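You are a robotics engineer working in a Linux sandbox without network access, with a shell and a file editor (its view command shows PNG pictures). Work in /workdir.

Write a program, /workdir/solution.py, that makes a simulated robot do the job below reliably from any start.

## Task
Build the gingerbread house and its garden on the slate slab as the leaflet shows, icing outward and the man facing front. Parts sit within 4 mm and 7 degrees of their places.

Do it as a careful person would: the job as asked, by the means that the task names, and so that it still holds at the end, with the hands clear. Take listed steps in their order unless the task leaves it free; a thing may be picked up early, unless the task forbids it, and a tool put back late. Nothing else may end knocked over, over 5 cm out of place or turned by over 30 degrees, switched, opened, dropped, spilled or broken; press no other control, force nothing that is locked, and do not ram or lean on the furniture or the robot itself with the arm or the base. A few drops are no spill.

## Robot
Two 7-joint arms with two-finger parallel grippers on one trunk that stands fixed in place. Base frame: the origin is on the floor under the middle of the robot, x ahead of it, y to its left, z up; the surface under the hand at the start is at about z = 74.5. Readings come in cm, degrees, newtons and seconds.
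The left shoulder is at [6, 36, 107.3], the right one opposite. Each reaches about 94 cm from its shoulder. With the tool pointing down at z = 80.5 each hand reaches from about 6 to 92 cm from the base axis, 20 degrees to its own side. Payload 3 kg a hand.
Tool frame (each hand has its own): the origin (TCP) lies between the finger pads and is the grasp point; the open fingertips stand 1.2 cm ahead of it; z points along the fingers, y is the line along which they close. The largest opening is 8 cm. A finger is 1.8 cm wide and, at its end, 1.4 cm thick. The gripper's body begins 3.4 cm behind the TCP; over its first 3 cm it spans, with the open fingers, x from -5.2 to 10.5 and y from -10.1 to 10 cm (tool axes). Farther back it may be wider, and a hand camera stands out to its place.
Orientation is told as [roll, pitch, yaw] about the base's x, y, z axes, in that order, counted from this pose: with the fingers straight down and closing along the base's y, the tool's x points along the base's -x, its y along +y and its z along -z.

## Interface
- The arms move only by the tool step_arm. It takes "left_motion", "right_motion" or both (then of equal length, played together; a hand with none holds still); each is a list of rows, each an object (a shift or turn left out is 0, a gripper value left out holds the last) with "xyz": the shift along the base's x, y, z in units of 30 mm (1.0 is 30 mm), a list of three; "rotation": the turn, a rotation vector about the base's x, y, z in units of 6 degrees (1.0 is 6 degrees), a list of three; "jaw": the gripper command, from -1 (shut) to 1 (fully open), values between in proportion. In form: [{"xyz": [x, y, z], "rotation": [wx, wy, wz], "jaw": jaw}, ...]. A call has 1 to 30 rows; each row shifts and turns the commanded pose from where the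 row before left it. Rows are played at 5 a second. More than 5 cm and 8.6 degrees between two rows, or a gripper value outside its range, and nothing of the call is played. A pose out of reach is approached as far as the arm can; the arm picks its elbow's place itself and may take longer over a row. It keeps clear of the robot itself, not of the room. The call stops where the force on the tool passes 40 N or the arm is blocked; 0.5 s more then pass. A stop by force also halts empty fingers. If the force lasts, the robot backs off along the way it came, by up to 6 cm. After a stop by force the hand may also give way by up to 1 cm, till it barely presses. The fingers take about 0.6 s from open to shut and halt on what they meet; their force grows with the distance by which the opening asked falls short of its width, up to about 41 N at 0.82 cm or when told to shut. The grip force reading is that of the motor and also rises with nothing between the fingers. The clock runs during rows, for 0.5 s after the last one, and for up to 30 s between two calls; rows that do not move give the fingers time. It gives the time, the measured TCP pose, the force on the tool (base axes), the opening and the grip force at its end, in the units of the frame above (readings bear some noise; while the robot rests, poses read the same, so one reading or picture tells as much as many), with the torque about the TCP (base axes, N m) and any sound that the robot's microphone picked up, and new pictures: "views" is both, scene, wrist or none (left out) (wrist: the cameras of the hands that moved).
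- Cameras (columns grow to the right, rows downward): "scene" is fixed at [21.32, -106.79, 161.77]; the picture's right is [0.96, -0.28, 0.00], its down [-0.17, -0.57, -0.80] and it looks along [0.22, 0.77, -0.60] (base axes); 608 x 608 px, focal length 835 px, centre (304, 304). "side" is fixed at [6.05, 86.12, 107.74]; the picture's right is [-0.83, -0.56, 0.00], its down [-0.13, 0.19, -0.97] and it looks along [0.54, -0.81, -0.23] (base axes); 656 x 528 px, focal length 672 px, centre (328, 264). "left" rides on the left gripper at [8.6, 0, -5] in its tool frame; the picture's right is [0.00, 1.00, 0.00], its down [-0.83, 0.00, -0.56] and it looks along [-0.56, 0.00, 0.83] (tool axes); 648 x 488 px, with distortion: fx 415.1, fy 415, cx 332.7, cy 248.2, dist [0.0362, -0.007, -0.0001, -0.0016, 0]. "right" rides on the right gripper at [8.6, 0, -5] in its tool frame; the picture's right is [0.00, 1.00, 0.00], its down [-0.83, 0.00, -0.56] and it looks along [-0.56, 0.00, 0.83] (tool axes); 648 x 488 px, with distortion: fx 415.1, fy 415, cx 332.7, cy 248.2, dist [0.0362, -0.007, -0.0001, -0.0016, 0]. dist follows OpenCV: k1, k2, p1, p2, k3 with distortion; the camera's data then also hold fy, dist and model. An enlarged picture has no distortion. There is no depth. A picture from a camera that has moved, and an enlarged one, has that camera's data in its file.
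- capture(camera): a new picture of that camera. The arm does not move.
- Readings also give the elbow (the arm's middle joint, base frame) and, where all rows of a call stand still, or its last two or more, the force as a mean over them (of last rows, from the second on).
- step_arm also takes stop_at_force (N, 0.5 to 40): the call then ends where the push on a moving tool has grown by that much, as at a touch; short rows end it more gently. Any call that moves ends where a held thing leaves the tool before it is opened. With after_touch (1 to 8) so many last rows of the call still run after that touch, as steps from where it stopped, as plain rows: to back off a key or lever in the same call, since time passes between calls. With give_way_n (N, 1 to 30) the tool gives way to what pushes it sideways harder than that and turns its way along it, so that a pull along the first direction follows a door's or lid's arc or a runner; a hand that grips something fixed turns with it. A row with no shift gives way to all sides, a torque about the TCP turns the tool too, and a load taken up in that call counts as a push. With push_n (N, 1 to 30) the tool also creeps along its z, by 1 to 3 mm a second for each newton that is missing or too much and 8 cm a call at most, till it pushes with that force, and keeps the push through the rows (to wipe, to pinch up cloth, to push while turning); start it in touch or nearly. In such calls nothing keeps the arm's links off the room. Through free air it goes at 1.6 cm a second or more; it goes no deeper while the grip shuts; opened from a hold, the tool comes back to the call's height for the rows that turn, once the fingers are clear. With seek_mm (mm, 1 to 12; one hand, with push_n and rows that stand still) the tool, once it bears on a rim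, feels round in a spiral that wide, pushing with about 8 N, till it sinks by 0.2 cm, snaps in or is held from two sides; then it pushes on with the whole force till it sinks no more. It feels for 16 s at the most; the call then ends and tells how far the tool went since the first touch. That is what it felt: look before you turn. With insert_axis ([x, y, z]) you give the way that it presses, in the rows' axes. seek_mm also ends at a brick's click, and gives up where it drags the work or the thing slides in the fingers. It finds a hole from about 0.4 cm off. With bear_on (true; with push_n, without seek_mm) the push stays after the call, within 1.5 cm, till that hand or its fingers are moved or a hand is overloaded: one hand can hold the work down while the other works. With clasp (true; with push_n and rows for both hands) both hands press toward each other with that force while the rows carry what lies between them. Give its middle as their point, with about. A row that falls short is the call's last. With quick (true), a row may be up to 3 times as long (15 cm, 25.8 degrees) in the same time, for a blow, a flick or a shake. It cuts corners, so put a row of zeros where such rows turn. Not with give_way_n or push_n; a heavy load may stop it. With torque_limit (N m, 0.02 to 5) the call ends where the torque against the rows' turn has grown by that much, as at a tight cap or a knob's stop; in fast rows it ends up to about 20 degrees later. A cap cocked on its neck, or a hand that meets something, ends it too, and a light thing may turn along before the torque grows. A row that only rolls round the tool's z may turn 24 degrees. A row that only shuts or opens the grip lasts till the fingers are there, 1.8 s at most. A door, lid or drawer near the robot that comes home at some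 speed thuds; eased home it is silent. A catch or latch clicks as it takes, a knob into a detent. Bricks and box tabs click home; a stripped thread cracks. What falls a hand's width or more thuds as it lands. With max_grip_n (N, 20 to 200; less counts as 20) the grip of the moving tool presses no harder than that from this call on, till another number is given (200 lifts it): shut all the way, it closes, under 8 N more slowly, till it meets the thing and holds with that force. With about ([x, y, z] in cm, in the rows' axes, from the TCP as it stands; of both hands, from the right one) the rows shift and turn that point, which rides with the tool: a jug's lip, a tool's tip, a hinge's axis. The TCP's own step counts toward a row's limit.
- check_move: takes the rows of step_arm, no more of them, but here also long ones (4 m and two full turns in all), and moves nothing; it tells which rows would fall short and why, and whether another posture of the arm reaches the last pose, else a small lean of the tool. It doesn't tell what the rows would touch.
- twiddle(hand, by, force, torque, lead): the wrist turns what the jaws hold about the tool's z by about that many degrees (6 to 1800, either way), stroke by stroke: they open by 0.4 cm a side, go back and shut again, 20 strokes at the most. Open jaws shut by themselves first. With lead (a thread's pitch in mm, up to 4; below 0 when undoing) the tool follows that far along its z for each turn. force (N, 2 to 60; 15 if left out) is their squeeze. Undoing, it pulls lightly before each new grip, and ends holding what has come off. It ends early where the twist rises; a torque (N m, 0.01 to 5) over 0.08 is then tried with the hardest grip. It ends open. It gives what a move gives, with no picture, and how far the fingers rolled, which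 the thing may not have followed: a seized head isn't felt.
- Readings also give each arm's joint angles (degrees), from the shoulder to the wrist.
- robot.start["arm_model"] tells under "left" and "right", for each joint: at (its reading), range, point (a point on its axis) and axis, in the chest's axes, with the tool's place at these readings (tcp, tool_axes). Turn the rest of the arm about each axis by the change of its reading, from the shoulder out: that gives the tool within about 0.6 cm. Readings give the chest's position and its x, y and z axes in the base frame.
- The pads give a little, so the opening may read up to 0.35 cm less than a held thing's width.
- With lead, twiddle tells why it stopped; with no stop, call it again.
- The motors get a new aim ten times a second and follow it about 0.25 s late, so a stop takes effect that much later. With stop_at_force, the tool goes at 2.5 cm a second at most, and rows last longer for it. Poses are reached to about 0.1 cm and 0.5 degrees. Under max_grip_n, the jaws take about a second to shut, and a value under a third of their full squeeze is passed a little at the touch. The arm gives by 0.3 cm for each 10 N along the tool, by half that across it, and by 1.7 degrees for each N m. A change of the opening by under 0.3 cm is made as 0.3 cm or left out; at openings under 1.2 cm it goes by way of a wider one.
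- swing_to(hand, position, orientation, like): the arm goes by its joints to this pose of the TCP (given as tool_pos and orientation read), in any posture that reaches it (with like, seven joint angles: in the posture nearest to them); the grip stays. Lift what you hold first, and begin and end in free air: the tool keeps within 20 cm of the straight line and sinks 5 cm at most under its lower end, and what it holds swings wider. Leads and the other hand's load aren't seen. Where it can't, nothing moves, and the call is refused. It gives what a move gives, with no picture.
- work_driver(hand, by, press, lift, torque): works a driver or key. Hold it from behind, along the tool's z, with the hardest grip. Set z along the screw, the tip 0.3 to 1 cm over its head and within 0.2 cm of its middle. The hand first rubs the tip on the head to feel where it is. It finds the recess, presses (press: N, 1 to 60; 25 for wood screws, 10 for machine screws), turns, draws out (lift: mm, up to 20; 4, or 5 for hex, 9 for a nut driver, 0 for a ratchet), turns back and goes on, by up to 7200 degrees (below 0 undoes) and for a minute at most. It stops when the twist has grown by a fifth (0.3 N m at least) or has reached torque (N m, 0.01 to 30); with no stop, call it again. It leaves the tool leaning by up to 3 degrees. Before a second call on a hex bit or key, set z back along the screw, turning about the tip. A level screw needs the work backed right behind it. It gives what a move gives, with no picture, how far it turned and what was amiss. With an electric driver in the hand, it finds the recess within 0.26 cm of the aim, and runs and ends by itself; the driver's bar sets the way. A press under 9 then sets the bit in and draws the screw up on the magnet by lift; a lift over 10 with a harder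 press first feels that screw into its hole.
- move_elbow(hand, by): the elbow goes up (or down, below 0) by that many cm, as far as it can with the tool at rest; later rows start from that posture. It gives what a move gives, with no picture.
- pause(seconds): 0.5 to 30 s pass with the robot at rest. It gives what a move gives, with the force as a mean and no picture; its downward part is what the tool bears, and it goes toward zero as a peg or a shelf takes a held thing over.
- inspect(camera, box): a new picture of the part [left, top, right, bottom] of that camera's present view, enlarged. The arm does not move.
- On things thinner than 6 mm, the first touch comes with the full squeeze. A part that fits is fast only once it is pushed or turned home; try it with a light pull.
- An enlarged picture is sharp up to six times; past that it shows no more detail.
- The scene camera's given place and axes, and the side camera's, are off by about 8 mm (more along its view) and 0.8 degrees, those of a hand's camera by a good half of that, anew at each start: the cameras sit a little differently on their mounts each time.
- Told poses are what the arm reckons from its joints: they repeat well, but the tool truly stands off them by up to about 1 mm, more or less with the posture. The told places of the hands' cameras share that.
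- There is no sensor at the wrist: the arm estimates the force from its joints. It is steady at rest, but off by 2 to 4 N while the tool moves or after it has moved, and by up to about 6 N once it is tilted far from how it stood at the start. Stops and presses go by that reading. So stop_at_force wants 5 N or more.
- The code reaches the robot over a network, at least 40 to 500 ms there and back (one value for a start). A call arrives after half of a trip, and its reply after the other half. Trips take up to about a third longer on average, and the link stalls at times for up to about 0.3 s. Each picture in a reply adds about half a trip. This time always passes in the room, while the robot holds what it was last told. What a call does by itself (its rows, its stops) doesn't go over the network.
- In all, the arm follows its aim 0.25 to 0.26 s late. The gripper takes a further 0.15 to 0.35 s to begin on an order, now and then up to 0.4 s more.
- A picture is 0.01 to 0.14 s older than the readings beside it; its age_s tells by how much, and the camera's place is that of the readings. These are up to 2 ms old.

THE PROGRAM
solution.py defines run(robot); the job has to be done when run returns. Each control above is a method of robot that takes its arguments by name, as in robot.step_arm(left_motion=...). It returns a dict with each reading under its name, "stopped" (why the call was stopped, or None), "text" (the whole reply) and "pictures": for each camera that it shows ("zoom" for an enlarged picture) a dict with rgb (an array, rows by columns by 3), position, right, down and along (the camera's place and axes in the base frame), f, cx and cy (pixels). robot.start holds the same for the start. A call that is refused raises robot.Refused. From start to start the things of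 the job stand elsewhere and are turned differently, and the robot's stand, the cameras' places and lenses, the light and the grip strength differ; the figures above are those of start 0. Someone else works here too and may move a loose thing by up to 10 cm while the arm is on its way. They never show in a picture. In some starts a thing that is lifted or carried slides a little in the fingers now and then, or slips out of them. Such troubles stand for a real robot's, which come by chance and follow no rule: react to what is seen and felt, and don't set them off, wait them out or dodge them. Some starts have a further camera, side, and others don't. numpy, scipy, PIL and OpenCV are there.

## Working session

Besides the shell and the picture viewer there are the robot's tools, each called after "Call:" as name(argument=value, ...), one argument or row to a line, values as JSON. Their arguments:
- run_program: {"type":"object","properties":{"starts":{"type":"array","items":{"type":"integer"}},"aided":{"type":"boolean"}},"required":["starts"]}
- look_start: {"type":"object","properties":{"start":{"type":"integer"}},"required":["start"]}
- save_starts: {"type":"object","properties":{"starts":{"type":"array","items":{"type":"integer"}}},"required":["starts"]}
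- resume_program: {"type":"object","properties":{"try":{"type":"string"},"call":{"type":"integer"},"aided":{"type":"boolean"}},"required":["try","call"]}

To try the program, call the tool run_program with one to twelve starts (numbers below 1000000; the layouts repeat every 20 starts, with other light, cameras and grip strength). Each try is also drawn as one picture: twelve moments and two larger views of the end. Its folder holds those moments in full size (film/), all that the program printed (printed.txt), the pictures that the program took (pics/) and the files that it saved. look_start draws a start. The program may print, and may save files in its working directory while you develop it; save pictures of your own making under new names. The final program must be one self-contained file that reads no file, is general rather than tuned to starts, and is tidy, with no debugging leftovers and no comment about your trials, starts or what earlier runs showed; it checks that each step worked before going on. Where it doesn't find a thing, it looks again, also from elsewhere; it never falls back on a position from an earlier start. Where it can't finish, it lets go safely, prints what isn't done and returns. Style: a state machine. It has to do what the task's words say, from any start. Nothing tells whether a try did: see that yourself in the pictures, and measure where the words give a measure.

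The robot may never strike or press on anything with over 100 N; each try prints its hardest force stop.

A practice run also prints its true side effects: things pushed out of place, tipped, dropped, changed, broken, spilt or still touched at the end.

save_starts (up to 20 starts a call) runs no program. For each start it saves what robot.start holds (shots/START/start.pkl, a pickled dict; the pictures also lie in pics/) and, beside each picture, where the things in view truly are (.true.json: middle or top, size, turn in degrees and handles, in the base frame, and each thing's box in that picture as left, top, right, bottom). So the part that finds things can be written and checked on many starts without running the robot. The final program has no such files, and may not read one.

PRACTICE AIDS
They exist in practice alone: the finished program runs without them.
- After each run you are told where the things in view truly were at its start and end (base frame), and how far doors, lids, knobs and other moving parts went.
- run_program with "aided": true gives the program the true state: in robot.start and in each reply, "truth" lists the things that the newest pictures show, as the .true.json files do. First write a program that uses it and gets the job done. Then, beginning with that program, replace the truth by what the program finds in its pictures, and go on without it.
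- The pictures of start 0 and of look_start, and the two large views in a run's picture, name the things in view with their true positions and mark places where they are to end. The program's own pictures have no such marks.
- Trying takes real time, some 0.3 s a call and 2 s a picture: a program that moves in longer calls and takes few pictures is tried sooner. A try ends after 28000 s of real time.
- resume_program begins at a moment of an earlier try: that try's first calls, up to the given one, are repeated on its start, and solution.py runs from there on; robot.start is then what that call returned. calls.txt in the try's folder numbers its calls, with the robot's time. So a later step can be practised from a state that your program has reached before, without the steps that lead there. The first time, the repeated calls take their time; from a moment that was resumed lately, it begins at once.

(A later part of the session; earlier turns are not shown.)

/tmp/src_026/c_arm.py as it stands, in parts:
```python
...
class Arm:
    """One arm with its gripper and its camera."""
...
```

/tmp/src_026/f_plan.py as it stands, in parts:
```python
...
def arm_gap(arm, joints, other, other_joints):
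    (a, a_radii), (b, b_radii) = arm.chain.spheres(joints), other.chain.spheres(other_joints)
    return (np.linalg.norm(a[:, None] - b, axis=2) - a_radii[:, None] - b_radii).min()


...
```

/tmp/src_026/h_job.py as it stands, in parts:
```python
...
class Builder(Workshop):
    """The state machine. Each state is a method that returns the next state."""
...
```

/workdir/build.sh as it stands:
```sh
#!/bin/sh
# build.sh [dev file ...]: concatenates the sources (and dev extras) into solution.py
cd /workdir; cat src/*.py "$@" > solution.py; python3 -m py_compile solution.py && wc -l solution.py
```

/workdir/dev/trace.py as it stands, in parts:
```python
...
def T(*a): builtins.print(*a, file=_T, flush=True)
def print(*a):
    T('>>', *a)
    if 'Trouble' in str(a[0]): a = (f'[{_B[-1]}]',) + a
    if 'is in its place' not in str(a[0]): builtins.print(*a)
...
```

Call:
run_program(
  starts=[200,201,202,203,212,214,215,216,218,205,210,217],
)

```text
start 200: the program ran to its end; ended at 1108 s after 659 calls; force stops 0; side effects: none; picture: runs/028_start200/film.png
truly, at the start (base frame, cm): slate slab middle [49.8, 3.9, 75.6], turned -84.0 degrees; gingerbread wall middle [42.1, 32.5, 78.3], turned -86.0 degrees; gingerbread door gable middle [56.5, 33.4, 80.9], turned -86.0 degrees; short biscuit tree middle [41.3, 43.9, 78.3], turned -86.0 degrees; tall biscuit tree middle [55.8, 44.9, 79.3], turned -86.0 degrees; gingerbread roof middle [45.2, -22.4, 76.4], turned -87.0 degrees; gingerbread wall middle [49.0, 32.9, 78.3], turned -86.0 degrees; gingerbread plain gable middle [64.5, 33.9, 80.9], turned -86.0 degrees; short biscuit tree middle [48.3, 44.4, 78.3], turned -86.0 degrees; tall biscuit tree middle [63.8, 45.4, 79.3], turned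 -86.0 degrees; gingerbread roof middle [40.6, -38.4, 76.4], turned 147.0 degrees; gingerbread man middle [63.2, -21.9, 78.6], turned -87.0 degrees; chocolate biscuit fence middle [63.7, -31.9, 77.0], turned -87.0 degrees; candy stick middle [57.0, -27.3, 76.6], turned 4.0 degrees; first biscuit board middle [53.3, 37.2, 75.3], turned -86.0 degrees; second biscuit board middle [52.5, -28.5, 75.4], turned -87.0 degrees
truly, at the end (base frame, cm): slate slab middle [49.8, 3.9, 75.6], turned -84.0 degrees; gingerbread wall middle [51.8, 8.7, 78.9], turned -174.0 degrees; gingerbread door gable middle [47.7, 3.8, 81.5], turned -84.0 degrees; short biscuit tree middle [54.9, -6.9, 78.9], turned 96.0 degrees; tall biscuit tree middle [54.8, -6.9, 79.9], turned -174.0 degrees; gingerbread roof middle [52.7, 0.8, 85.6], turned 96.0 degrees; gingerbread wall middle [52.7, -0.2, 78.9], turned 6.0 degrees; gingerbread plain gable middle [56.7, 4.7, 81.5], turned 96.0 degrees; short biscuit tree middle [52.6, 15.6, 78.9], turned -84.0 degrees; tall biscuit tree middle [52.6, 15.5, 79.9], turned 6.0 degrees; gingerbread roof middle [51.9, 7.8, 85.6], turned 96.0 degrees; gingerbread man middle [41.9, 11.7, 79.2], turned -84.0 degrees; chocolate biscuit fence middle [43.7, -5.2, 77.6], turned 96.0 degrees; candy stick middle [52.3, 4.3, 87.7], turned -84.0 degrees; first biscuit board middle [53.3, 37.2, 75.3], turned -86.0 degrees
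The left wall is in its place.
The right wall is in its place.
The door gable is in its place.
The plain gable is in its place.
The left roof is in its place.
Trouble: the roof is no longer where it was
The right roof is in its place.
The candy stick is in its place.
The right short tree is in its place.
The left short tree is in its place.
The right tall tree is in its place.
The left tall tree is in its place.
The man is in its place.
The fence is in its place.
The house and its garden are built.

start 201: the program ran to its end; ended at 1138 s after 742 calls; force stops 0; side effects: none; picture: runs/028_start201/film.png
truly, at the start (base frame, cm): slate slab middle [56.6, -12.1, 75.6], turned -99.0 degrees; gingerbread wall middle [43.3, 15.7, 78.3], turned -90.0 degrees; gingerbread door gable middle [57.8, 15.8, 80.9], turned -90.0 degrees; short biscuit tree middle [43.3, 27.2, 78.3], turned -90.0 degrees; tall biscuit tree middle [57.8, 27.3, 79.3], turned -90.0 degrees; gingerbread roof middle [50.0, -37.0, 76.4], turned -90.0 degrees; gingerbread wall middle [50.3, 15.8, 78.3], turned -90.0 degrees; gingerbread plain gable middle [65.8, 15.8, 80.9], turned -90.0 degrees; short biscuit tree middle [50.3, 27.3, 78.3], turned -90.0 degrees; tall biscuit tree middle [65.8, 27.3, 79.3], turned -90.0 degrees; gingerbread roof middle [46.5, -53.1, 76.4], turned 77.0 degrees; gingerbread man middle [68.0, -37.5, 78.6], turned -90.0 degrees; chocolate biscuit fence middle [68.0, -47.5, 77.0], turned -90.0 degrees; candy stick middle [61.5, -42.5, 76.6], turned 1.0 degrees; second biscuit board middle [57.0, -43.5, 75.4], turned -90.0 degrees; first biscuit board middle [54.8, 19.8, 75.3], turned -90.0 degrees
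truly, at the end (base frame, cm): slate slab middle [56.6, -12.1, 75.6], turned -99.0 degrees; gingerbread wall middle [59.7, -8.0, 78.9], turned 170.0 degrees; gingerbread door gable middle [54.6, -11.7, 81.5], turned -99.0 degrees; short biscuit tree middle [58.7, -23.8, 78.9], turned -99.0 degrees; tall biscuit tree middle [58.7, -23.8, 79.9], turned -9.0 degrees; gingerbread roof middle [58.5, -16.0, 85.6], turned 81.0 degrees; gingerbread wall middle [58.3, -16.9, 78.9], turned -10.0 degrees; gingerbread plain gable middle [63.5, -13.2, 81.5], turned 81.0 degrees; short biscuit tree middle [62.3, -1.6, 78.9], turned -99.0 degrees; tall biscuit tree middle [62.3, -1.6, 79.9], turned 171.0 degrees; gingerbread roof middle [59.8, -9.0, 85.6], turned 81.0 degrees; gingerbread man middle [51.0, -2.6, 79.2], turned -99.0 degrees; chocolate biscuit fence middle [48.3, -19.3, 77.6], turned 81.0 degrees; candy stick middle [59.1, -12.5, 87.7], turned -99.0 degrees; second biscuit board middle [57.1, -43.5, 75.4], turned -90.0 degrees
Trouble: the wall slipped out of the fingers
Trouble: the wall does not come free
Trouble: the right hand was stopped on its way up
Trouble: the wall slipped out of the fingers
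The left wall is in its place.
The right wall is in its place.
The door gable is in its place.
The plain gable is in its place.
The left roof is in its place.
The right roof is in its place.
The candy stick is in its place.
The right short tree is in its place.
The left short tree is in its place.
The right tall tree is in its place.
The left tall tree is in its place.
The man is in its place.
The fence is in its place.
The house and its garden are built.

start 202: the program ran to its end; ended at 1255 s after 732 calls; force stops 0; side effects: none; picture: runs/028_start202/film.png
truly, at the start (base frame, cm): slate slab middle [52.1, -7.5, 75.6], turned -95.0 degrees; gingerbread wall middle [38.9, 22.2, 78.3], turned -86.0 degrees; gingerbread door gable middle [53.3, 23.2, 80.9], turned -86.0 degrees; short biscuit tree middle [38.1, 33.7, 78.3], turned -86.0 degrees; tall biscuit tree middle [52.6, 34.7, 79.3], turned -86.0 degrees; gingerbread roof middle [45.0, -32.0, 76.4], turned -90.0 degrees; gingerbread wall middle [45.9, 22.7, 78.3], turned -86.0 degrees; gingerbread plain gable middle [61.3, 23.7, 80.9], turned -86.0 degrees; short biscuit tree middle [45.1, 34.2, 78.3], turned -86.0 degrees; tall biscuit tree middle [60.6, 35.2, 79.3], turned -86.0 degrees; gingerbread roof middle [37.4, -47.6, 76.4], turned -13.0 degrees; gingerbread man middle [63.0, -32.5, 78.6], turned -90.0 degrees; chocolate biscuit fence middle [63.0, -42.5, 77.0], turned -90.0 degrees; candy stick middle [56.5, -37.5, 76.6], turned 1.0 degrees; first biscuit board middle [50.1, 27.0, 75.3], turned -86.0 degrees; gingerbread leaflet middle [87.2, -7.3, 87.8], turned -88.0 degrees
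truly, at the end (base frame, cm): slate slab middle [52.1, -7.5, 75.6], turned -95.0 degrees; gingerbread wall middle [54.9, -3.2, 78.9], turned 175.0 degrees; gingerbread door gable middle [50.0, -7.4, 81.5], turned -95.0 degrees; short biscuit tree middle [55.1, -19.1, 78.9], turned -94.0 degrees; tall biscuit tree middle [56.9, 3.4, 79.9], turned -5.0 degrees; gingerbread roof middle [54.2, -11.3, 85.6], turned -95.0 degrees; gingerbread wall middle [54.2, -12.2, 78.9], turned -5.0 degrees; gingerbread plain gable middle [59.1, -8.2, 81.5], turned 85.0 degrees; short biscuit tree middle [56.9, 3.4, 78.9], turned 85.0 degrees; tall biscuit tree middle [55.2, -19.1, 79.9], turned -5.0 degrees; gingerbread roof middle [54.9, -4.2, 85.6], turned -95.0 degrees; gingerbread man middle [45.8, 1.5, 79.2], turned -95.0 degrees; chocolate biscuit fence middle [44.4, -15.4, 77.6], turned 86.0 degrees; candy stick middle [54.6, -7.8, 87.7], turned 85.0 degrees; second biscuit board middle [51.9, -38.5, 75.4], turned -90.0 degrees
Trouble: the wall slipped out of the fingers
The left wall is in its place.
The right wall is in its place.
The door gable is in its place.
The plain gable is in its place.
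The left roof is in its place.
The right roof is in its place.
The candy stick is in its place.
The right short tree is in its place.
The left short tree is in its place.
Trouble: the left arm was stopped on its way
Trouble: the tall tree slipped out of the fingers
Trouble: the left arm was stopped on its way
The right tall tree is in its place.
The left tall tree is in its place.
The man is in its place.
The fence is in its place.
The house and its garden are built.

start 203: the program ran to its end; ended at 239 s after 551 calls; force stops 0; side effects: none; picture: runs/028_start203/film.png
truly, at the start (base frame, cm): slate slab middle [41.3, -2.1, 75.6], turned -90.0 degrees; gingerbread wall middle [35.9, 27.5, 78.3], turned -93.0 degrees; gingerbread door gable middle [50.4, 26.6, 80.9], turned -93.0 degrees; short biscuit tree middle [36.6, 39.0, 78.3], turned -93.0 degrees; tall biscuit tree middle [51.1, 38.1, 79.3], turned -93.0 degrees; gingerbread roof middle [37.6, -26.1, 76.4], turned -92.0 degrees; gingerbread wall middle [42.9, 27.1, 78.3], turned -93.0 degrees; gingerbread plain gable middle [58.4, 26.2, 80.9], turned -93.0 degrees; short biscuit tree middle [43.6, 38.6, 78.3], turned -93.0 degrees; tall biscuit tree middle [59.0, 37.6, 79.3], turned -93.0 degrees; gingerbread roof middle [40.6, -43.9, 76.4], turned -170.0 degrees; gingerbread man middle [55.6, -27.2, 78.6], turned -92.0 degrees; chocolate biscuit fence middle [55.2, -37.2, 77.0], turned -92.0 degrees; candy stick middle [48.9, -32.0, 76.6], turned 0.0 degrees; first biscuit board middle [47.6, 30.8, 75.3], turned -93.0 degrees; second biscuit board middle [44.4, -32.9, 75.4], turned -92.0 degrees
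truly, at the end (base frame, cm): slate slab middle [41.3, -2.1, 75.6], turned -90.0 degrees; gingerbread wall middle [35.9, 27.5, 78.3], turned -93.0 degrees; gingerbread door gable middle [50.4, 26.6, 80.9], turned -93.0 degrees; short biscuit tree middle [36.6, 39.0, 78.3], turned -93.0 degrees; tall biscuit tree middle [51.1, 38.1, 79.3], turned -93.0 degrees; gingerbread roof middle [37.6, -26.1, 76.4], turned -92.0 degrees; gingerbread wall middle [42.9, 27.1, 78.3], turned -93.0 degrees; gingerbread plain gable middle [58.4, 26.2, 80.9], turned -93.0 degrees; short biscuit tree middle [43.6, 38.6, 78.3], turned -93.0 degrees; tall biscuit tree middle [59.0, 37.6, 79.3], turned -93.0 degrees; gingerbread roof middle [40.6, -43.9, 76.4], turned -170.0 degrees; gingerbread man middle [55.6, -27.2, 78.6], turned -92.0 degrees; chocolate biscuit fence middle [55.2, -37.2, 77.0], turned -92.0 degrees; candy stick middle [48.9, -32.0, 76.6], turned 0.0 degrees; second biscuit board middle [44.4, -32.9, 75.4], turned -92.0 degrees; first biscuit board middle [47.6, 30.8, 75.3], turned -93.0 degrees
Trouble: the left hand was stopped on its way up
Trouble: the left hand was stopped on its way up
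Trouble: the left hand was stopped on its way up
Trouble: the left hand was stopped on its way up
Trouble: the left hand was stopped on its way up
Trouble: the left hand was stopped on its way up
Trouble: the left hand was stopped on its way up
Trouble: the left hand was stopped on its way up
Trouble: the left hand was stopped on its way up
Trouble: the left hand was stopped on its way up
Trouble: the left hand was stopped on its way up
Trouble: the left hand was stopped on its way up
Trouble: the left hand was stopped on its way up
Trouble: the left hand was stopped on its way up
Trouble: the left hand was stopped on its way up
Trouble: the left hand was stopped on its way up
Trouble: the left hand was stopped on its way up
Trouble: the left hand was stopped on its way up
Trouble: the left hand was stopped on its way up
Trouble: the left hand was stopped on its way up
Trouble: the left hand was stopped on its way up
Trouble: the left hand was stopped on its way up
Trouble: the left hand was stopped on its way up
Trouble: the left hand was stopped on its way up
Trouble: the left hand was stopped on its way up
Trouble: the left hand was stopped on its way up
Trouble: the left hand was stopped on its way up
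Trouble: the left hand was stopped on its way up
Trouble: the left hand was stopped on its way up
Trouble: the left hand was stopped on its way up
Trouble: the left hand was stopped on its way up
Trouble: the left hand was stopped on its way up
Trouble: the left hand was stopped on its way up
Trouble: the left hand was stopped on its way up
Trouble: the left hand was stopped on its way up
Trouble: the left hand was stopped on its way up
Trouble: the left hand was stopped on its way up
Trouble: the left hand was stopped on its way up
Trouble: the left hand was stopped on its way up
Trouble: the left hand was stopped on its way up
Trouble: the left hand was stopped on its way up
Trouble: the left hand was stopped on its way up
Trouble: the left hand was stopped on its way up
Trouble: the left hand was stopped on its way up
Trouble: the left hand was stopped on its way up
Not done: left wall, right wall, door gable, plain gable, left roof, right roof, candy stick, right short tree, left short tree, right tall tree, left tall tree, man, fence.

start 212: the program ran to its end; ended at 1026 s after 656 calls; force stops 0; side effects: none; picture: runs/028_start212/film.png
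truly, at the start (base frame, cm): slate slab middle [56.8, -7.0, 75.6], turned -88.0 degrees; gingerbread wall middle [52.3, 20.2, 78.3], turned -89.0 degrees; gingerbread door gable middle [66.8, 20.4, 80.9], turned -89.0 degrees; short biscuit tree middle [52.2, 31.7, 78.3], turned -89.0 degrees; tall biscuit tree middle [66.7, 31.9, 79.3], turned -89.0 degrees; gingerbread roof middle [53.5, -31.9, 76.4], turned -85.0 degrees; gingerbread wall middle [59.3, 20.3, 78.3], turned -89.0 degrees; gingerbread plain gable middle [74.8, 20.5, 80.9], turned -89.0 degrees; short biscuit tree middle [59.2, 31.8, 78.3], turned -89.0 degrees; tall biscuit tree middle [74.7, 32.0, 79.3], turned -89.0 degrees; gingerbread roof middle [53.2, -46.0, 76.4], turned 23.0 degrees; gingerbread man middle [71.5, -31.0, 78.6], turned -85.0 degrees; chocolate biscuit fence middle [72.3, -40.9, 77.0], turned -85.0 degrees; candy stick middle [65.4, -36.5, 76.6], turned 5.0 degrees; second biscuit board middle [61.0, -37.8, 75.4], turned -85.0 degrees; first biscuit board middle [63.8, 24.4, 75.3], turned -89.0 degrees
truly, at the end (base frame, cm): slate slab middle [56.8, -7.0, 75.6], turned -88.0 degrees; gingerbread wall middle [59.1, -2.5, 78.9], turned -178.0 degrees; gingerbread door gable middle [54.8, -7.1, 81.5], turned -88.0 degrees; short biscuit tree middle [61.3, -18.1, 78.9], turned -88.0 degrees; tall biscuit tree middle [61.2, -18.1, 79.9], turned -178.0 degrees; gingerbread roof middle [59.5, -10.5, 85.6], turned -88.0 degrees; gingerbread wall middle [59.5, -11.4, 78.9], turned 2.0 degrees; gingerbread plain gable middle [63.8, -6.8, 81.5], turned 92.0 degrees; short biscuit tree middle [60.3, 4.4, 78.9], turned 92.0 degrees; tall biscuit tree middle [60.3, 4.4, 79.9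], turned -178.0 degrees; gingerbread roof middle [59.2, -3.4, 85.6], turned 92.0 degrees; gingerbread man middle [49.5, 1.1, 79.2], turned -89.0 degrees; chocolate biscuit fence middle [50.2, -15.8, 77.6], turned 93.0 degrees; candy stick middle [59.4, -7.0, 87.7], turned 92.0 degrees
The left wall is in its place.
The right wall is in its place.
The door gable is in its place.
The plain gable is in its place.
The left roof is in its place.
The right roof is in its place.
Trouble: the stick is not seen where it was
The candy stick is in its place.
The right short tree is in its place.
The left short tree is in its place.
The right tall tree is in its place.
The left tall tree is in its place.
The man is in its place.
The fence is in its place.
The house and its garden are built.

start 214: the program ran to its end; ended at 1285 s after 688 calls; force stops 0; side effects: none; picture: runs/028_start214/film.png
truly, at the start (base frame, cm): slate slab middle [38.4, -2.9, 75.6], turned -87.0 degrees; gingerbread wall middle [31.3, 23.3, 78.3], turned -85.0 degrees; gingerbread door gable middle [45.7, 24.5, 80.9], turned -85.0 degrees; short biscuit tree middle [30.3, 34.8, 78.3], turned -85.0 degrees; tall biscuit tree middle [44.8, 36.0, 79.3], turned -85.0 degrees; gingerbread roof middle [35.5, -27.4, 76.4], turned -93.0 degrees; gingerbread wall middle [38.2, 23.9, 78.3], turned -85.0 degrees; gingerbread plain gable middle [53.7, 25.2, 80.9], turned -85.0 degrees; short biscuit tree middle [37.3, 35.4, 78.3], turned -85.0 degrees; tall biscuit tree middle [52.7, 36.7, 79.3], turned -85.0 degrees; gingerbread roof middle [32.4, -44.8, 76.4], turned -74.0 degrees; gingerbread man middle [53.4, -28.9, 78.6], turned -93.0 degrees; chocolate biscuit fence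 middle [52.9, -38.9, 77.0], turned -93.0 degrees; candy stick middle [46.7, -33.5, 76.6], turned -1.0 degrees; gingerbread leaflet middle [76.3, 0.9, 87.8], turned -94.0 degrees; first biscuit board middle [42.4, 28.3, 75.3], turned -85.0 degrees
truly, at the end (base frame, cm): slate slab middle [38.4, -2.9, 75.6], turned -87.0 degrees; gingerbread wall middle [40.6, 1.7, 78.9], turned -177.0 degrees; gingerbread door gable middle [36.4, -3.1, 81.5], turned -87.0 degrees; short biscuit tree middle [43.0, -13.9, 78.9], turned -87.0 degrees; tall biscuit tree middle [43.0, -13.9, 79.9], turned -177.0 degrees; gingerbread roof middle [41.1, -6.4, 85.6], turned -87.0 degrees; gingerbread wall middle [41.1, -7.3, 78.9], turned 3.0 degrees; gingerbread plain gable middle [45.4, -2.6, 81.5], turned 93.0 degrees; short biscuit tree middle [41.8, 8.6, 78.9], turned 92.0 degrees; tall biscuit tree middle [41.8, 8.6, 79.9], turned -177.0 degrees; gingerbread roof middle [40.8, 0.7, 85.6], turned -87.0 degrees; gingerbread man middle [31.0, 5.2, 79.2], turned -86.0 degrees; chocolate biscuit fence middle [31.8, -11.7, 77.6], turned 93.0 degrees; candy stick middle [40.9, -2.8, 87.7], turned 93.0 degrees; second biscuit board middle [42.1, -34.3, 75.4], turned -93.0 degrees; first biscuit board middle [42.4, 28.3, 75.3], turned -85.0 degrees
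The left wall is in its place.
The right wall is in its place.
The door gable is in its place.
The plain gable is in its place.
The left roof is in its place.
The right roof is in its place.
Trouble: the stick is not seen where it was
Trouble: the stick is not seen where it was
The candy stick is in its place.
The right short tree is in its place.
The left short tree is in its place.
The right tall tree is in its place.
The left tall tree is in its place.
The man is in its place.
The fence is in its place.
The house and its garden are built.

start 215: the program ran to its end; ended at 1181 s after 676 calls; force stops 0; side effects: none; picture: runs/028_start215/film.png
truly, at the start (base frame, cm): slate slab middle [53.4, -10.6, 75.6], turned -92.0 degrees; gingerbread wall middle [45.6, 15.3, 78.3], turned -88.0 degrees; gingerbread door gable middle [60.1, 15.7, 80.9], turned -88.0 degrees; short biscuit tree middle [45.3, 26.8, 78.3], turned -88.0 degrees; tall biscuit tree middle [59.8, 27.2, 79.3], turned -88.0 degrees; gingerbread roof middle [50.0, -37.0, 76.4], turned -90.0 degrees; gingerbread wall middle [52.6, 15.5, 78.3], turned -88.0 degrees; gingerbread plain gable middle [68.1, 15.9, 80.9], turned -88.0 degrees; short biscuit tree middle [52.3, 27.0, 78.3], turned -88.0 degrees; tall biscuit tree middle [67.8, 27.4, 79.3], turned -88.0 degrees; gingerbread roof middle [44.9, -54.4, 76.4], turned -29.0 degrees; gingerbread man middle [68.0, -37.5, 78.6], turned -90.0 degrees; chocolate biscuit fence middle [68.0, -47.5, 77.0], turned -90.0 degrees; candy stick middle [61.5, -42.5, 76.6], turned 2.0 degrees; second biscuit board middle [57.0, -43.5, 75.4], turned -90.0 degrees; first biscuit board middle [57.0, 19.6, 75.3], turned -88.0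 degrees
truly, at the end (base frame, cm): slate slab middle [53.4, -10.6, 75.6], turned -92.0 degrees; gingerbread wall middle [55.9, -6.2, 78.9], turned 178.0 degrees; gingerbread door gable middle [51.3, -10.7, 81.5], turned -92.0 degrees; short biscuit tree middle [57.0, -21.9, 78.9], turned -92.0 degrees; tall biscuit tree middle [57.0, -22.0, 79.9], turned -2.0 degrees; gingerbread roof middle [55.7, -14.3, 85.6], turned 88.0 degrees; gingerbread wall middle [55.7, -15.2, 78.9], turned -2.0 degrees; gingerbread plain gable middle [60.3, -10.9, 81.5], turned 88.0 degrees; short biscuit tree middle [57.6, 0.6, 78.9], turned -91.0 degrees; tall biscuit tree middle [57.7, 0.6, 79.9], turned -1.0 degrees; gingerbread roof middle [55.9, -7.2, 85.6], turned -92.0 degrees; gingerbread man middle [46.6, -1.9, 79.2], turned -92.0 degrees; chocolate biscuit fence middle [46.1, -18.9, 77.6], turned 88.0 degrees; candy stick middle [56.0, -10.8, 87.7], turned 88.0 degrees; second biscuit board middle [57.0, -43.5, 75.4], turned -90.0 degrees
The left wall is in its place.
Trouble: the wall slipped out of the fingers
Trouble: the wall slipped out of the fingers
The door gable is in its place.
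The plain gable is in its place.
The left roof is in its place.
Trouble: the roof slipped out of the fingers
The right roof is in its place.
The candy stick is in its place.
The right short tree is in its place.
The left short tree is in its place.
The right tall tree is in its place.
The left tall tree is in its place.
The man is in its place.
The fence is in its place.
The house and its garden are built.

start 216: the program ran to its end; ended at 1529 s after 823 calls; force stops 0; side effects: none; picture: runs/028_start216/film.png
truly, at the start (base frame, cm): slate slab middle [41.4, -11.6, 75.6], turned -85.0 degrees; gingerbread wall middle [28.4, 16.7, 78.3], turned -89.0 degrees; gingerbread door gable middle [42.9, 16.8, 80.9], turned -89.0 degrees; short biscuit tree middle [28.3, 28.2, 78.3], turned -89.0 degrees; tall biscuit tree middle [42.8, 28.3, 79.3], turned -89.0 degrees; gingerbread roof middle [35.3, -37.0, 76.4], turned -101.0 degrees; gingerbread wall middle [35.4, 16.7, 78.3], turned -89.0 degrees; gingerbread plain gable middle [50.9, 16.9, 80.9], turned -89.0 degrees; short biscuit tree middle [35.3, 28.2, 78.3], turned -89.0 degrees; tall biscuit tree middle [50.8, 28.4, 79.3], turned -89.0 degrees; gingerbread roof middle [35.8, -50.1, 76.4], turned 174.0 degrees; gingerbread man middle [52.9, -40.9, 78.6], turned -101.0 degrees; chocolate biscuit fence middle [51.0, -50.8, 77.0], turned -101.0 degrees; candy stick middle [45.5, -44.6, 76.6], turned -12.0 degrees; gingerbread leaflet middle [75.2, -12.3, 87.8], turned -85.0 degrees; first biscuit board middle [39.9, 20.8, 75.3], turned -89.0 degrees
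truly, at the end (base frame, cm): slate slab middle [41.4, -11.6, 75.6], turned -85.0 degrees; gingerbread wall middle [43.6, -6.9, 78.9], turned -175.0 degrees; gingerbread door gable middle [39.5, -11.8, 81.5], turned -85.0 degrees; short biscuit tree middle [46.4, -22.5, 78.9], turned -85.0 degrees; tall biscuit tree middle [46.3, -22.4, 79.9], turned -175.0 degrees; gingerbread roof middle [43.7, -7.9, 85.6], turned 95.0 degrees; gingerbread wall middle [44.3, -15.9, 78.9], turned 5.0 degrees; gingerbread plain gable middle [48.4, -11.0, 81.5], turned 95.0 degrees; short biscuit tree middle [44.5, 0.0, 78.9], turned 95.0 degrees; tall biscuit tree middle [44.5, -0.1, 79.9], turned 6.0 degrees; gingerbread roof middle [44.2, -15.0, 85.6], turned -85.0 degrees; gingerbread man middle [33.8, -3.7, 79.2], turned -85.0 degrees; chocolate biscuit fence middle [35.2, -20.6, 77.6], turned 95.0 degrees; candy stick middle [43.9, -11.5, 87.7], turned 95.0 degrees; second biscuit board middle [41.0, -44.7, 75.4], turned -101.0 degrees
The left wall is in its place.
The right wall is in its place.
The door gable is in its place.
The plain gable is in its place.
The left roof is in its place.
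The right roof is in its place.
The candy stick is in its place.
The right short tree is in its place.
The left short tree is in its place.
The right tall tree is in its place.
Trouble: the left arm was stopped on its way
Trouble: the tall tree slipped out of the fingers
Trouble: the fingers met something at the tall tree
Trouble: the fingers met something at the tall tree
Trouble: the left arm was stopped on its way
Trouble: the tall tree slipped out of the fingers
Trouble: the right hand was stopped on its way down
The left tall tree is in its place.
The man is in its place.
The fence is in its place.
The house and its garden are built.

start 218: the program ran to its end; ended at 966 s after 600 calls; force stops 0; side effects: none; picture: runs/028_start218/film.png
truly, at the start (base frame, cm): slate slab middle [54.4, -6.9, 75.6], turned -76.0 degrees; gingerbread wall middle [40.1, 20.7, 78.3], turned -86.0 degrees; gingerbread door gable middle [54.6, 21.8, 80.9], turned -86.0 degrees; short biscuit tree middle [39.2, 32.2, 78.3], turned -86.0 degrees; tall biscuit tree middle [53.7, 33.3, 79.3], turned -86.0 degrees; gingerbread roof middle [42.6, -33.9, 76.4], turned -86.0 degrees; gingerbread wall middle [47.1, 21.3, 78.3], turned -86.0 degrees; gingerbread plain gable middle [62.5, 22.4, 80.9], turned -86.0 degrees; short biscuit tree middle [46.2, 32.7, 78.3], turned -86.0 degrees; tall biscuit tree middle [61.7, 33.9, 79.3], turned -86.0 degrees; gingerbread roof middle [43.8, -49.2, 76.4], turned 169.0 degrees; gingerbread man middle [60.6, -33.2, 78.6], turned -86.0 degrees; chocolate biscuit fence middle [61.3, -43.2, 77.0], turned -86.0 degrees; candy stick middle [54.5, -38.6, 76.6], turned 5.0 degrees; first biscuit board middle [51.3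, 25.6, 75.3], turned -86.0 degrees; second biscuit board middle [50.0, -39.9, 75.4], turned -86.0 degrees
truly, at the end (base frame, cm): slate slab middle [54.4, -6.9, 75.6], turned -76.0 degrees; gingerbread wall middle [55.7, -2.0, 78.9], turned -166.0 degrees; gingerbread door gable middle [52.4, -7.5, 81.5], turned -76.0 degrees; short biscuit tree middle [61.0, -16.8, 78.9], turned -76.0 degrees; tall biscuit tree middle [61.0, -16.8, 79.9], turned 14.0 degrees; gingerbread roof middle [55.8, -2.9, 85.6], turned -76.0 degrees; gingerbread wall middle [57.9, -10.7, 78.9], turned 14.0 degrees; gingerbread plain gable middle [61.1, -5.2, 81.5], turned 104.0 degrees; short biscuit tree middle [55.4, 5.0, 78.9], turned -75.0 degrees; tall biscuit tree middle [55.5, 4.9, 79.9], turned -165.0 degrees; gingerbread roof middle [57.7, -9.8, 85.6], turned -76.0 degrees; gingerbread man middle [45.4, -0.5, 79.2], turned -75.0 degrees; chocolate biscuit fence middle [49.7, -16.9, 77.6], turned 104.0 degrees; candy stick middle [56.9, -6.3, 87.7], turned 104.0 degrees; second biscuit board middle [50.1, -39.9, 75.4], turned -86.0 degrees
The left wall is in its place.
The right wall is in its place.
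The door gable is in its place.
The plain gable is in its place.
The left roof is in its place.
The right roof is in its place.
The candy stick is in its place.
The right short tree is in its place.
The left short tree is in its place.
The right tall tree is in its place.
The left tall tree is in its place.
The man is in its place.
The fence is in its place.
The house and its garden are built.

start 205: the program ran to its end; ended at 1004 s after 643 calls; force stops 0; side effects: none; picture: runs/028_start205/film.png
truly, at the start (base frame, cm): slate slab middle [46.1, -5.7, 75.6], turned -88.0 degrees; gingerbread wall middle [35.6, 23.0, 78.3], turned -89.0 degrees; gingerbread door gable middle [50.1, 23.2, 80.9], turned -89.0 degrees; short biscuit tree middle [35.5, 34.5, 78.3], turned -89.0 degrees; tall biscuit tree middle [49.9, 34.7, 79.3], turned -89.0 degrees; gingerbread roof middle [34.0, -30.4, 76.4], turned -177.0 degrees; gingerbread wall middle [42.6, 23.1, 78.3], turned -89.0 degrees; gingerbread plain gable middle [58.1, 23.3, 80.9], turned -89.0 degrees; short biscuit tree middle [42.5, 34.6, 78.3], turned -89.0 degrees; tall biscuit tree middle [57.9, 34.8, 79.3], turned -89.0 degrees; gingerbread roof middle [43.2, -47.1, 76.4], turned 178.0 degrees; gingerbread man middle [58.0, -32.5, 78.6], turned -90.0 degrees; chocolate biscuit fence middle [58.0, -42.5, 77.0], turned -90.0 degrees; candy stick middle [51.5, -37.5, 76.6], turned 0.0 degrees; first biscuit board middle [47.1, 27.2, 75.3], turned -89.0 degrees; gingerbread leaflet middle [84.0, -8.0, 87.8], turned -92.0 degrees
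truly, at the end (base frame, cm): slate slab middle [46.1, -5.7, 75.6], turned -88.0 degrees; gingerbread wall middle [48.4, -1.1, 78.9], turned -178.0 degrees; gingerbread door gable middle [44.1, -5.8, 81.5], turned -88.0 degrees; short biscuit tree middle [50.5, -16.8, 78.9], turned -88.0 degrees; tall biscuit tree middle [50.5, -16.8, 79.9], turned -178.0 degrees; gingerbread roof middle [48.5, -2.0, 85.6], turned 92.0 degrees; gingerbread wall middle [48.8, -10.1, 78.9], turned 2.0 degrees; gingerbread plain gable middle [53.1, -5.4, 81.5], turned 92.0 degrees; short biscuit tree middle [49.6, 5.7, 78.9], turned -88.0 degrees; tall biscuit tree middle [49.6, 5.7, 79.9], turned 2.0 degrees; gingerbread roof middle [48.7, -9.1, 85.6], turned -88.0 degrees; gingerbread man middle [38.8, 2.5, 79.2], turned -88.0 degrees; chocolate biscuit fence middle [39.5, -14.5, 77.6], turned 92.0 degrees; candy stick middle [48.5, -5.6, 87.7], turned -88.0 degrees; second biscuit board middle [47.0, -38.5, 75.4], turned -90.0 degrees
The left wall is in its place.
The right wall is in its place.
The door gable is in its place.
The plain gable is in its place.
The left roof is in its place.
The right roof is in its place.
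The candy stick is in its place.
The right short tree is in its place.
The left short tree is in its place.
The right tall tree is in its place.
The left tall tree is in its place.
The man is in its place.
The fence is in its place.
The house and its garden are built.

start 210: the program ran to its end; ended at 942 s after 617 calls; force stops 0; side effects: none; picture: runs/028_start210/film.png
truly, at the start (base frame, cm): slate slab middle [50.4, -1.8, 75.6], turned -99.0 degrees; gingerbread wall middle [39.2, 25.5, 78.3], turned -86.0 degrees; gingerbread door gable middle [53.6, 26.5, 80.9], turned -86.0 degrees; short biscuit tree middle [38.3, 36.9, 78.3], turned -86.0 degrees; tall biscuit tree middle [52.8, 38.0, 79.3], turned -86.0 degrees; gingerbread roof middle [44.0, -31.7, 76.4], turned -85.0 degrees; gingerbread wall middle [46.1, 26.0, 78.3], turned -86.0 degrees; gingerbread plain gable middle [61.6, 27.1, 80.9], turned -86.0 degrees; short biscuit tree middle [45.3, 37.4, 78.3], turned -86.0 degrees; tall biscuit tree middle [60.7, 38.6, 79.3], turned -86.0 degrees; gingerbread roof middle [41.6, -44.3, 76.4], turned -178.0 degrees; gingerbread man middle [62.0, -30.7, 78.6], turned -85.0 degrees; chocolate biscuit fence middle [62.8, -40.7, 77.0], turned -85.0 degrees; candy stick middle [55.9, -36.2, 76.6], turned 4.0 degrees; first biscuit board middle [50.3, 30.3, 75.3], turned -86.0 degrees
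truly, at the end (base frame, cm): slate slab middle [50.4, -1.8, 75.6], turned -99.0 degrees; gingerbread wall middle [53.6, 2.3, 78.9], turned 171.0 degrees; gingerbread door gable middle [48.5, -1.5, 81.5], turned -99.0 degrees; short biscuit tree middle [52.5, -13.6, 78.9], turned -99.0 degrees; tall biscuit tree middle [52.5, -13.6, 79.9], turned 171.0 degrees; gingerbread roof middle [52.4, -5.7, 85.6], turned 81.0 degrees; gingerbread wall middle [52.1, -6.7, 78.9], turned -9.0 degrees; gingerbread plain gable middle [57.3, -2.9, 81.5], turned 81.0 degrees; short biscuit tree middle [56.1, 8.6, 78.9], turned 81.0 degrees; tall biscuit tree middle [56.1, 8.7, 79.9], turned 171.0 degrees; gingerbread roof middle [53.5, 1.3, 85.6], turned 81.0 degrees; gingerbread man middle [44.8, 7.7, 79.2], turned -99.0 degrees; chocolate biscuit fence middle [42.1, -9.0, 77.6], turned 81.0 degrees; candy stick middle [52.9, -2.2, 87.7], turned 81.0 degrees; second biscuit board middle [51.5, -37.6, 75.4], turned -85.0 degrees
The left wall is in its place.
The right wall is in its place.
The door gable is in its place.
The plain gable is in its place.
The left roof is in its place.
The right roof is in its place.
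The candy stick is in its place.
The right short tree is in its place.
The left short tree is in its place.
The right tall tree is in its place.
The left tall tree is in its place.
The man is in its place.
The fence is in its place.
The house and its garden are built.

start 217: the program ran to its end; ended at 1080 s after 633 calls; force stops 0; side effects: none; picture: runs/028_start217/film.png
truly, at the start (base frame, cm): slate slab middle [46.5, -6.4, 75.6], turned -82.0 degrees; gingerbread wall middle [36.0, 20.2, 78.3], turned -89.0 degrees; gingerbread door gable middle [50.5, 20.4, 80.9], turned -89.0 degrees; short biscuit tree middle [35.9, 31.7, 78.3], turned -89.0 degrees; tall biscuit tree middle [50.4, 31.9, 79.3], turned -89.0 degrees; gingerbread roof middle [39.4, -32.2, 76.4], turned -86.0 degrees; gingerbread wall middle [43.0, 20.3, 78.3], turned -89.0 degrees; gingerbread plain gable middle [58.5, 20.5, 80.9], turned -89.0 degrees; short biscuit tree middle [42.9, 31.8, 78.3], turned -89.0 degrees; tall biscuit tree middle [58.4, 32.0, 79.3], turned -89.0 degrees; gingerbread roof middle [39.1, -48.4, 76.4], turned -81.0 degrees; gingerbread man middle [57.4, -31.5, 78.6], turned -86.0 degrees; chocolate biscuit fence middle [58.1, -41.5, 77.0], turned -86.0 degrees; candy stick middle [51.3, -36.9, 76.6], turned 5.0 degrees; first biscuit board middle [47.5, 24.4, 75.3], turned -89.0 degrees; second biscuit board middle [46.9, -38.2, 75.4], turned -86.0 degrees
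truly, at the end (base frame, cm): slate slab middle [46.5, -6.4, 75.6], turned -82.0 degrees; gingerbread wall middle [48.3, -1.6, 78.9], turned -172.0 degrees; gingerbread door gable middle [44.5, -6.7, 81.5], turned -82.0 degrees; short biscuit tree middle [52.1, -17.0, 78.9], turned -82.0 degrees; tall biscuit tree middle [52.1, -17.0, 79.9], turned -172.0 degrees; gingerbread roof middle [49.5, -9.5, 85.6], turned -82.0 degrees; gingerbread wall middle [49.6, -10.5, 78.9], turned 8.0 degrees; gingerbread plain gable middle [53.4, -5.4, 81.5], turned 98.0 degrees; short biscuit tree middle [48.8, 5.3, 78.9], turned -82.0 degrees; tall biscuit tree middle [48.8, 5.3, 79.9], turned 9.0 degrees; gingerbread roof middle [48.5, -2.5, 85.6], turned -82.0 degrees; gingerbread man middle [38.3, 1.0, 79.2], turned -81.0 degrees; chocolate biscuit fence middle [40.8, -15.7, 77.6], turned 98.0 degrees; candy stick middle [49.1, -6.0, 87.7], turned 98.0 degrees; second biscuit board middle [46.9, -38.2, 75.4], turned -86.0 degrees
The left wall is in its place.
The right wall is in its place.
The door gable is in its place.
The plain gable is in its place.
The left roof is in its place.
The right roof is in its place.
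The candy stick is in its place.
The right short tree is in its place.
The left short tree is in its place.
The right tall tree is in its place.
The left tall tree is in its place.
The man is in its place.
The fence is in its place.
The house and its garden are built.
```

```bash
cd /workdir; head -30 runs/028_start203/calls.txt | cut -c1-400; ls runs/028_start203/pics | head -30
```

```text
1 1.6 s swing_to
2 3.4 s swing_to
3 4.5 s swing_to
4 5.5 s swing_to
5 6.5 s swing_to
6 8.2 s swing_to
7 9.0 s step_arm
8 12.5 s pause
9 13.9 s step_arm
10 17.4 s pause
11 18.8 s step_arm
12 22.3 s pause
13 23.8 s step_arm
14 27.3 s pause
15 28.7 s step_arm
16 32.2 s pause
17 33.6 s step_arm
18 37.1 s pause
19 38.5 s step_arm
20 42.0 s pause
21 43.4 s step_arm
22 47.0 s pause
23 48.3 s step_arm
24 51.9 s pause
25 53.3 s step_arm
26 56.8 s pause
27 58.1 s step_arm
28 61.7 s pause
29 63.1 s step_arm
30 66.6 s pause
000_left.json
000_left.png
000_right.json
000_right.png
000_scene.json
000_scene.png
000_side.json
000_side.png
```

View /workdir/runs/028_start203/film.png

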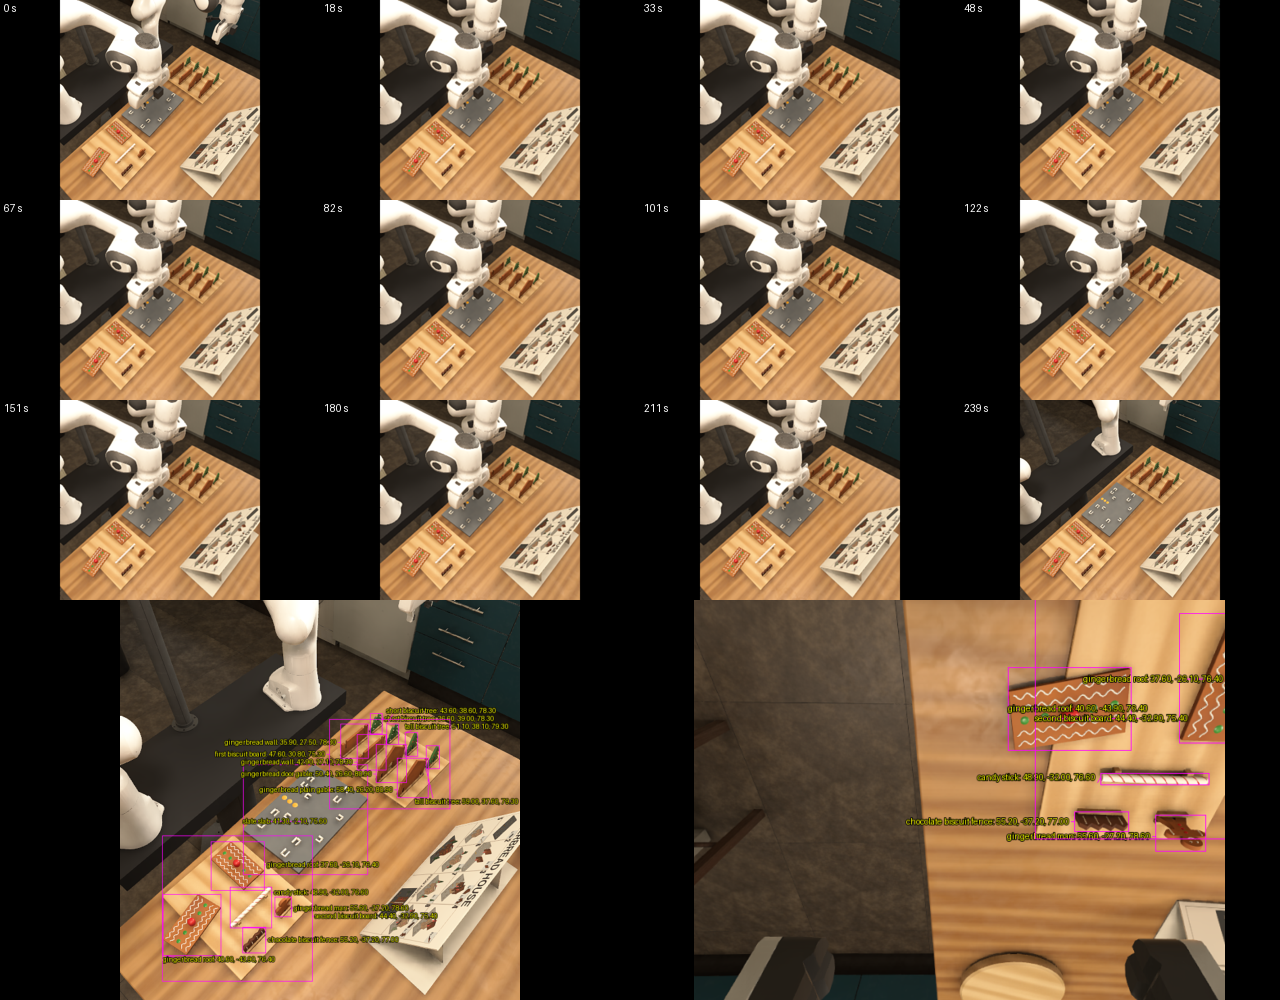

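Call:
save_starts(
  starts=[203],
)

```text
shots/203: start.pkl, pics/000_scene.true.json, pics/000_right.true.json, pics/000_left.true.json, pics/000_side.true.json
```

```bash
cd /workdir; cat > /tmp/stop_early.py <<'E'

Builder.STATES_PER_STEP = 4
_fin1 = Arm.finish
def finish(self, reply, aim):
    T('   at', self.side, reply[self.side + '_tool_pos'], reply[self.side + '_orientation'], reply[self.side + '_joint angles'], 'aim', aim[:3, 3], 'gap', round(arm_gap(self, np.array(reply[self.side + '_joint angles']), _AR[self is _AR[0]], _AR[self is _AR[0]].joints), 1), reply['stopped'], reply['text'][:300].replace('\n', ' '))
    return _fin1(self, reply, aim)
Arm.finish = finish
_AR = []
def _prepare(b): _AR.extend(b.arms)
E
./build.sh dev/trace.py /tmp/stop_early.py
```

```text
2469 solution.py
```

Call:
run_program(
  starts=[203],
)

```text
start 203: the program ran to its end; ended at 26 s after 35 calls; force stops 0; side effects: none; picture: runs/030_start203/film.png
truly, at the start (base frame, cm): slate slab middle [41.3, -2.1, 75.6], turned -90.0 degrees; gingerbread wall middle [35.9, 27.5, 78.3], turned -93.0 degrees; gingerbread door gable middle [50.4, 26.6, 80.9], turned -93.0 degrees; short biscuit tree middle [36.6, 39.0, 78.3], turned -93.0 degrees; tall biscuit tree middle [51.1, 38.1, 79.3], turned -93.0 degrees; gingerbread roof middle [37.6, -26.1, 76.4], turned -92.0 degrees; gingerbread wall middle [42.9, 27.1, 78.3], turned -93.0 degrees; gingerbread plain gable middle [58.4, 26.2, 80.9], turned -93.0 degrees; short biscuit tree middle [43.6, 38.6, 78.3], turned -93.0 degrees; tall biscuit tree middle [59.0, 37.6, 79.3], turned -93.0 degrees; gingerbread roof middle [40.6, -43.9, 76.4], turned -170.0 degrees; gingerbread man middle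 [55.6, -27.2, 78.6], turned -92.0 degrees; chocolate biscuit fence middle [55.2, -37.2, 77.0], turned -92.0 degrees; candy stick middle [48.9, -32.0, 76.6], turned 0.0 degrees; first biscuit board middle [47.6, 30.8, 75.3], turned -93.0 degrees; second biscuit board middle [44.4, -32.9, 75.4], turned -92.0 degrees
truly, at the end (base frame, cm): slate slab middle [41.3, -2.1, 75.6], turned -90.0 degrees; gingerbread wall middle [35.9, 27.5, 78.3], turned -93.0 degrees; gingerbread door gable middle [50.4, 26.6, 80.9], turned -93.0 degrees; short biscuit tree middle [36.6, 39.0, 78.3], turned -93.0 degrees; tall biscuit tree middle [51.1, 38.1, 79.3], turned -93.0 degrees; gingerbread roof middle [37.6, -26.1, 76.4], turned -92.0 degrees; gingerbread wall middle [42.9, 27.1, 78.3], turned -93.0 degrees; gingerbread plain gable middle [58.4, 26.2, 80.9], turned -93.0 degrees; short biscuit tree middle [43.6, 38.6, 78.3], turned -93.0 degrees; tall biscuit tree middle [59.0, 37.6, 79.3], turned -93.0 degrees; gingerbread roof middle [40.6, -43.9, 76.4], turned -170.0 degrees; gingerbread man middle [55.6, -27.2, 78.6], turned -92.0 degrees; chocolate biscuit fence middle [55.2, -37.2, 77.0], turned -92.0 degrees; candy stick middle [48.9, -32.0, 76.6], turned 0.0 degrees; second biscuit board middle [44.4, -32.9, 75.4], turned -92.0 degrees; first biscuit board middle [47.6, 30.8, 75.3], turned -93.0 degrees
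[find_slab] Trouble: the left hand was stopped on its way up
[find_slab] Trouble: the left hand was stopped on its way up
Not done: left wall, right wall, door gable, plain gable, left roof, right roof, candy stick, right short tree, left short tree, right tall tree, left tall tree, man, fence.
```

```bash
cd /workdir; ./build.sh; cut -c1-520 runs/029_start203/trace.txt | head -40; python3 -c "
import pickle;s=pickle.load(open('shots/203/start.pkl','rb'))
print({k:v for k,v in s.items() if 'tool_pos' in k or 'joint' in k or 'elbow' in k or 'chest' in k})"
```

```text
2347 solution.py
{'left_tool_pos': [54.42, 38.72, 106.26], 'left_joint angles': [-2.0, -10.0, -1.2, 131.3, -0.2, 58.7, -3.0], 'left_elbow': [8.59, 36.3, 139.91], 'right_tool_pos': [51.05, -13.66, 106.39], 'right_joint angles': [20.5, -7.1, 5.7, 127.9, 0.8, 59.2, 25.7], 'right_elbow': [9.7, -33.8, 139.72], 'chest position': [-0.01, -0.01, 107.31], 'chest axes': [[1.0, 0.0004, 0.0], [-0.0004, 1.0, 0.0], [0.0, 0.0, 1.0]]}cut: runs/029_start203/trace.txt: No such file or directory
```

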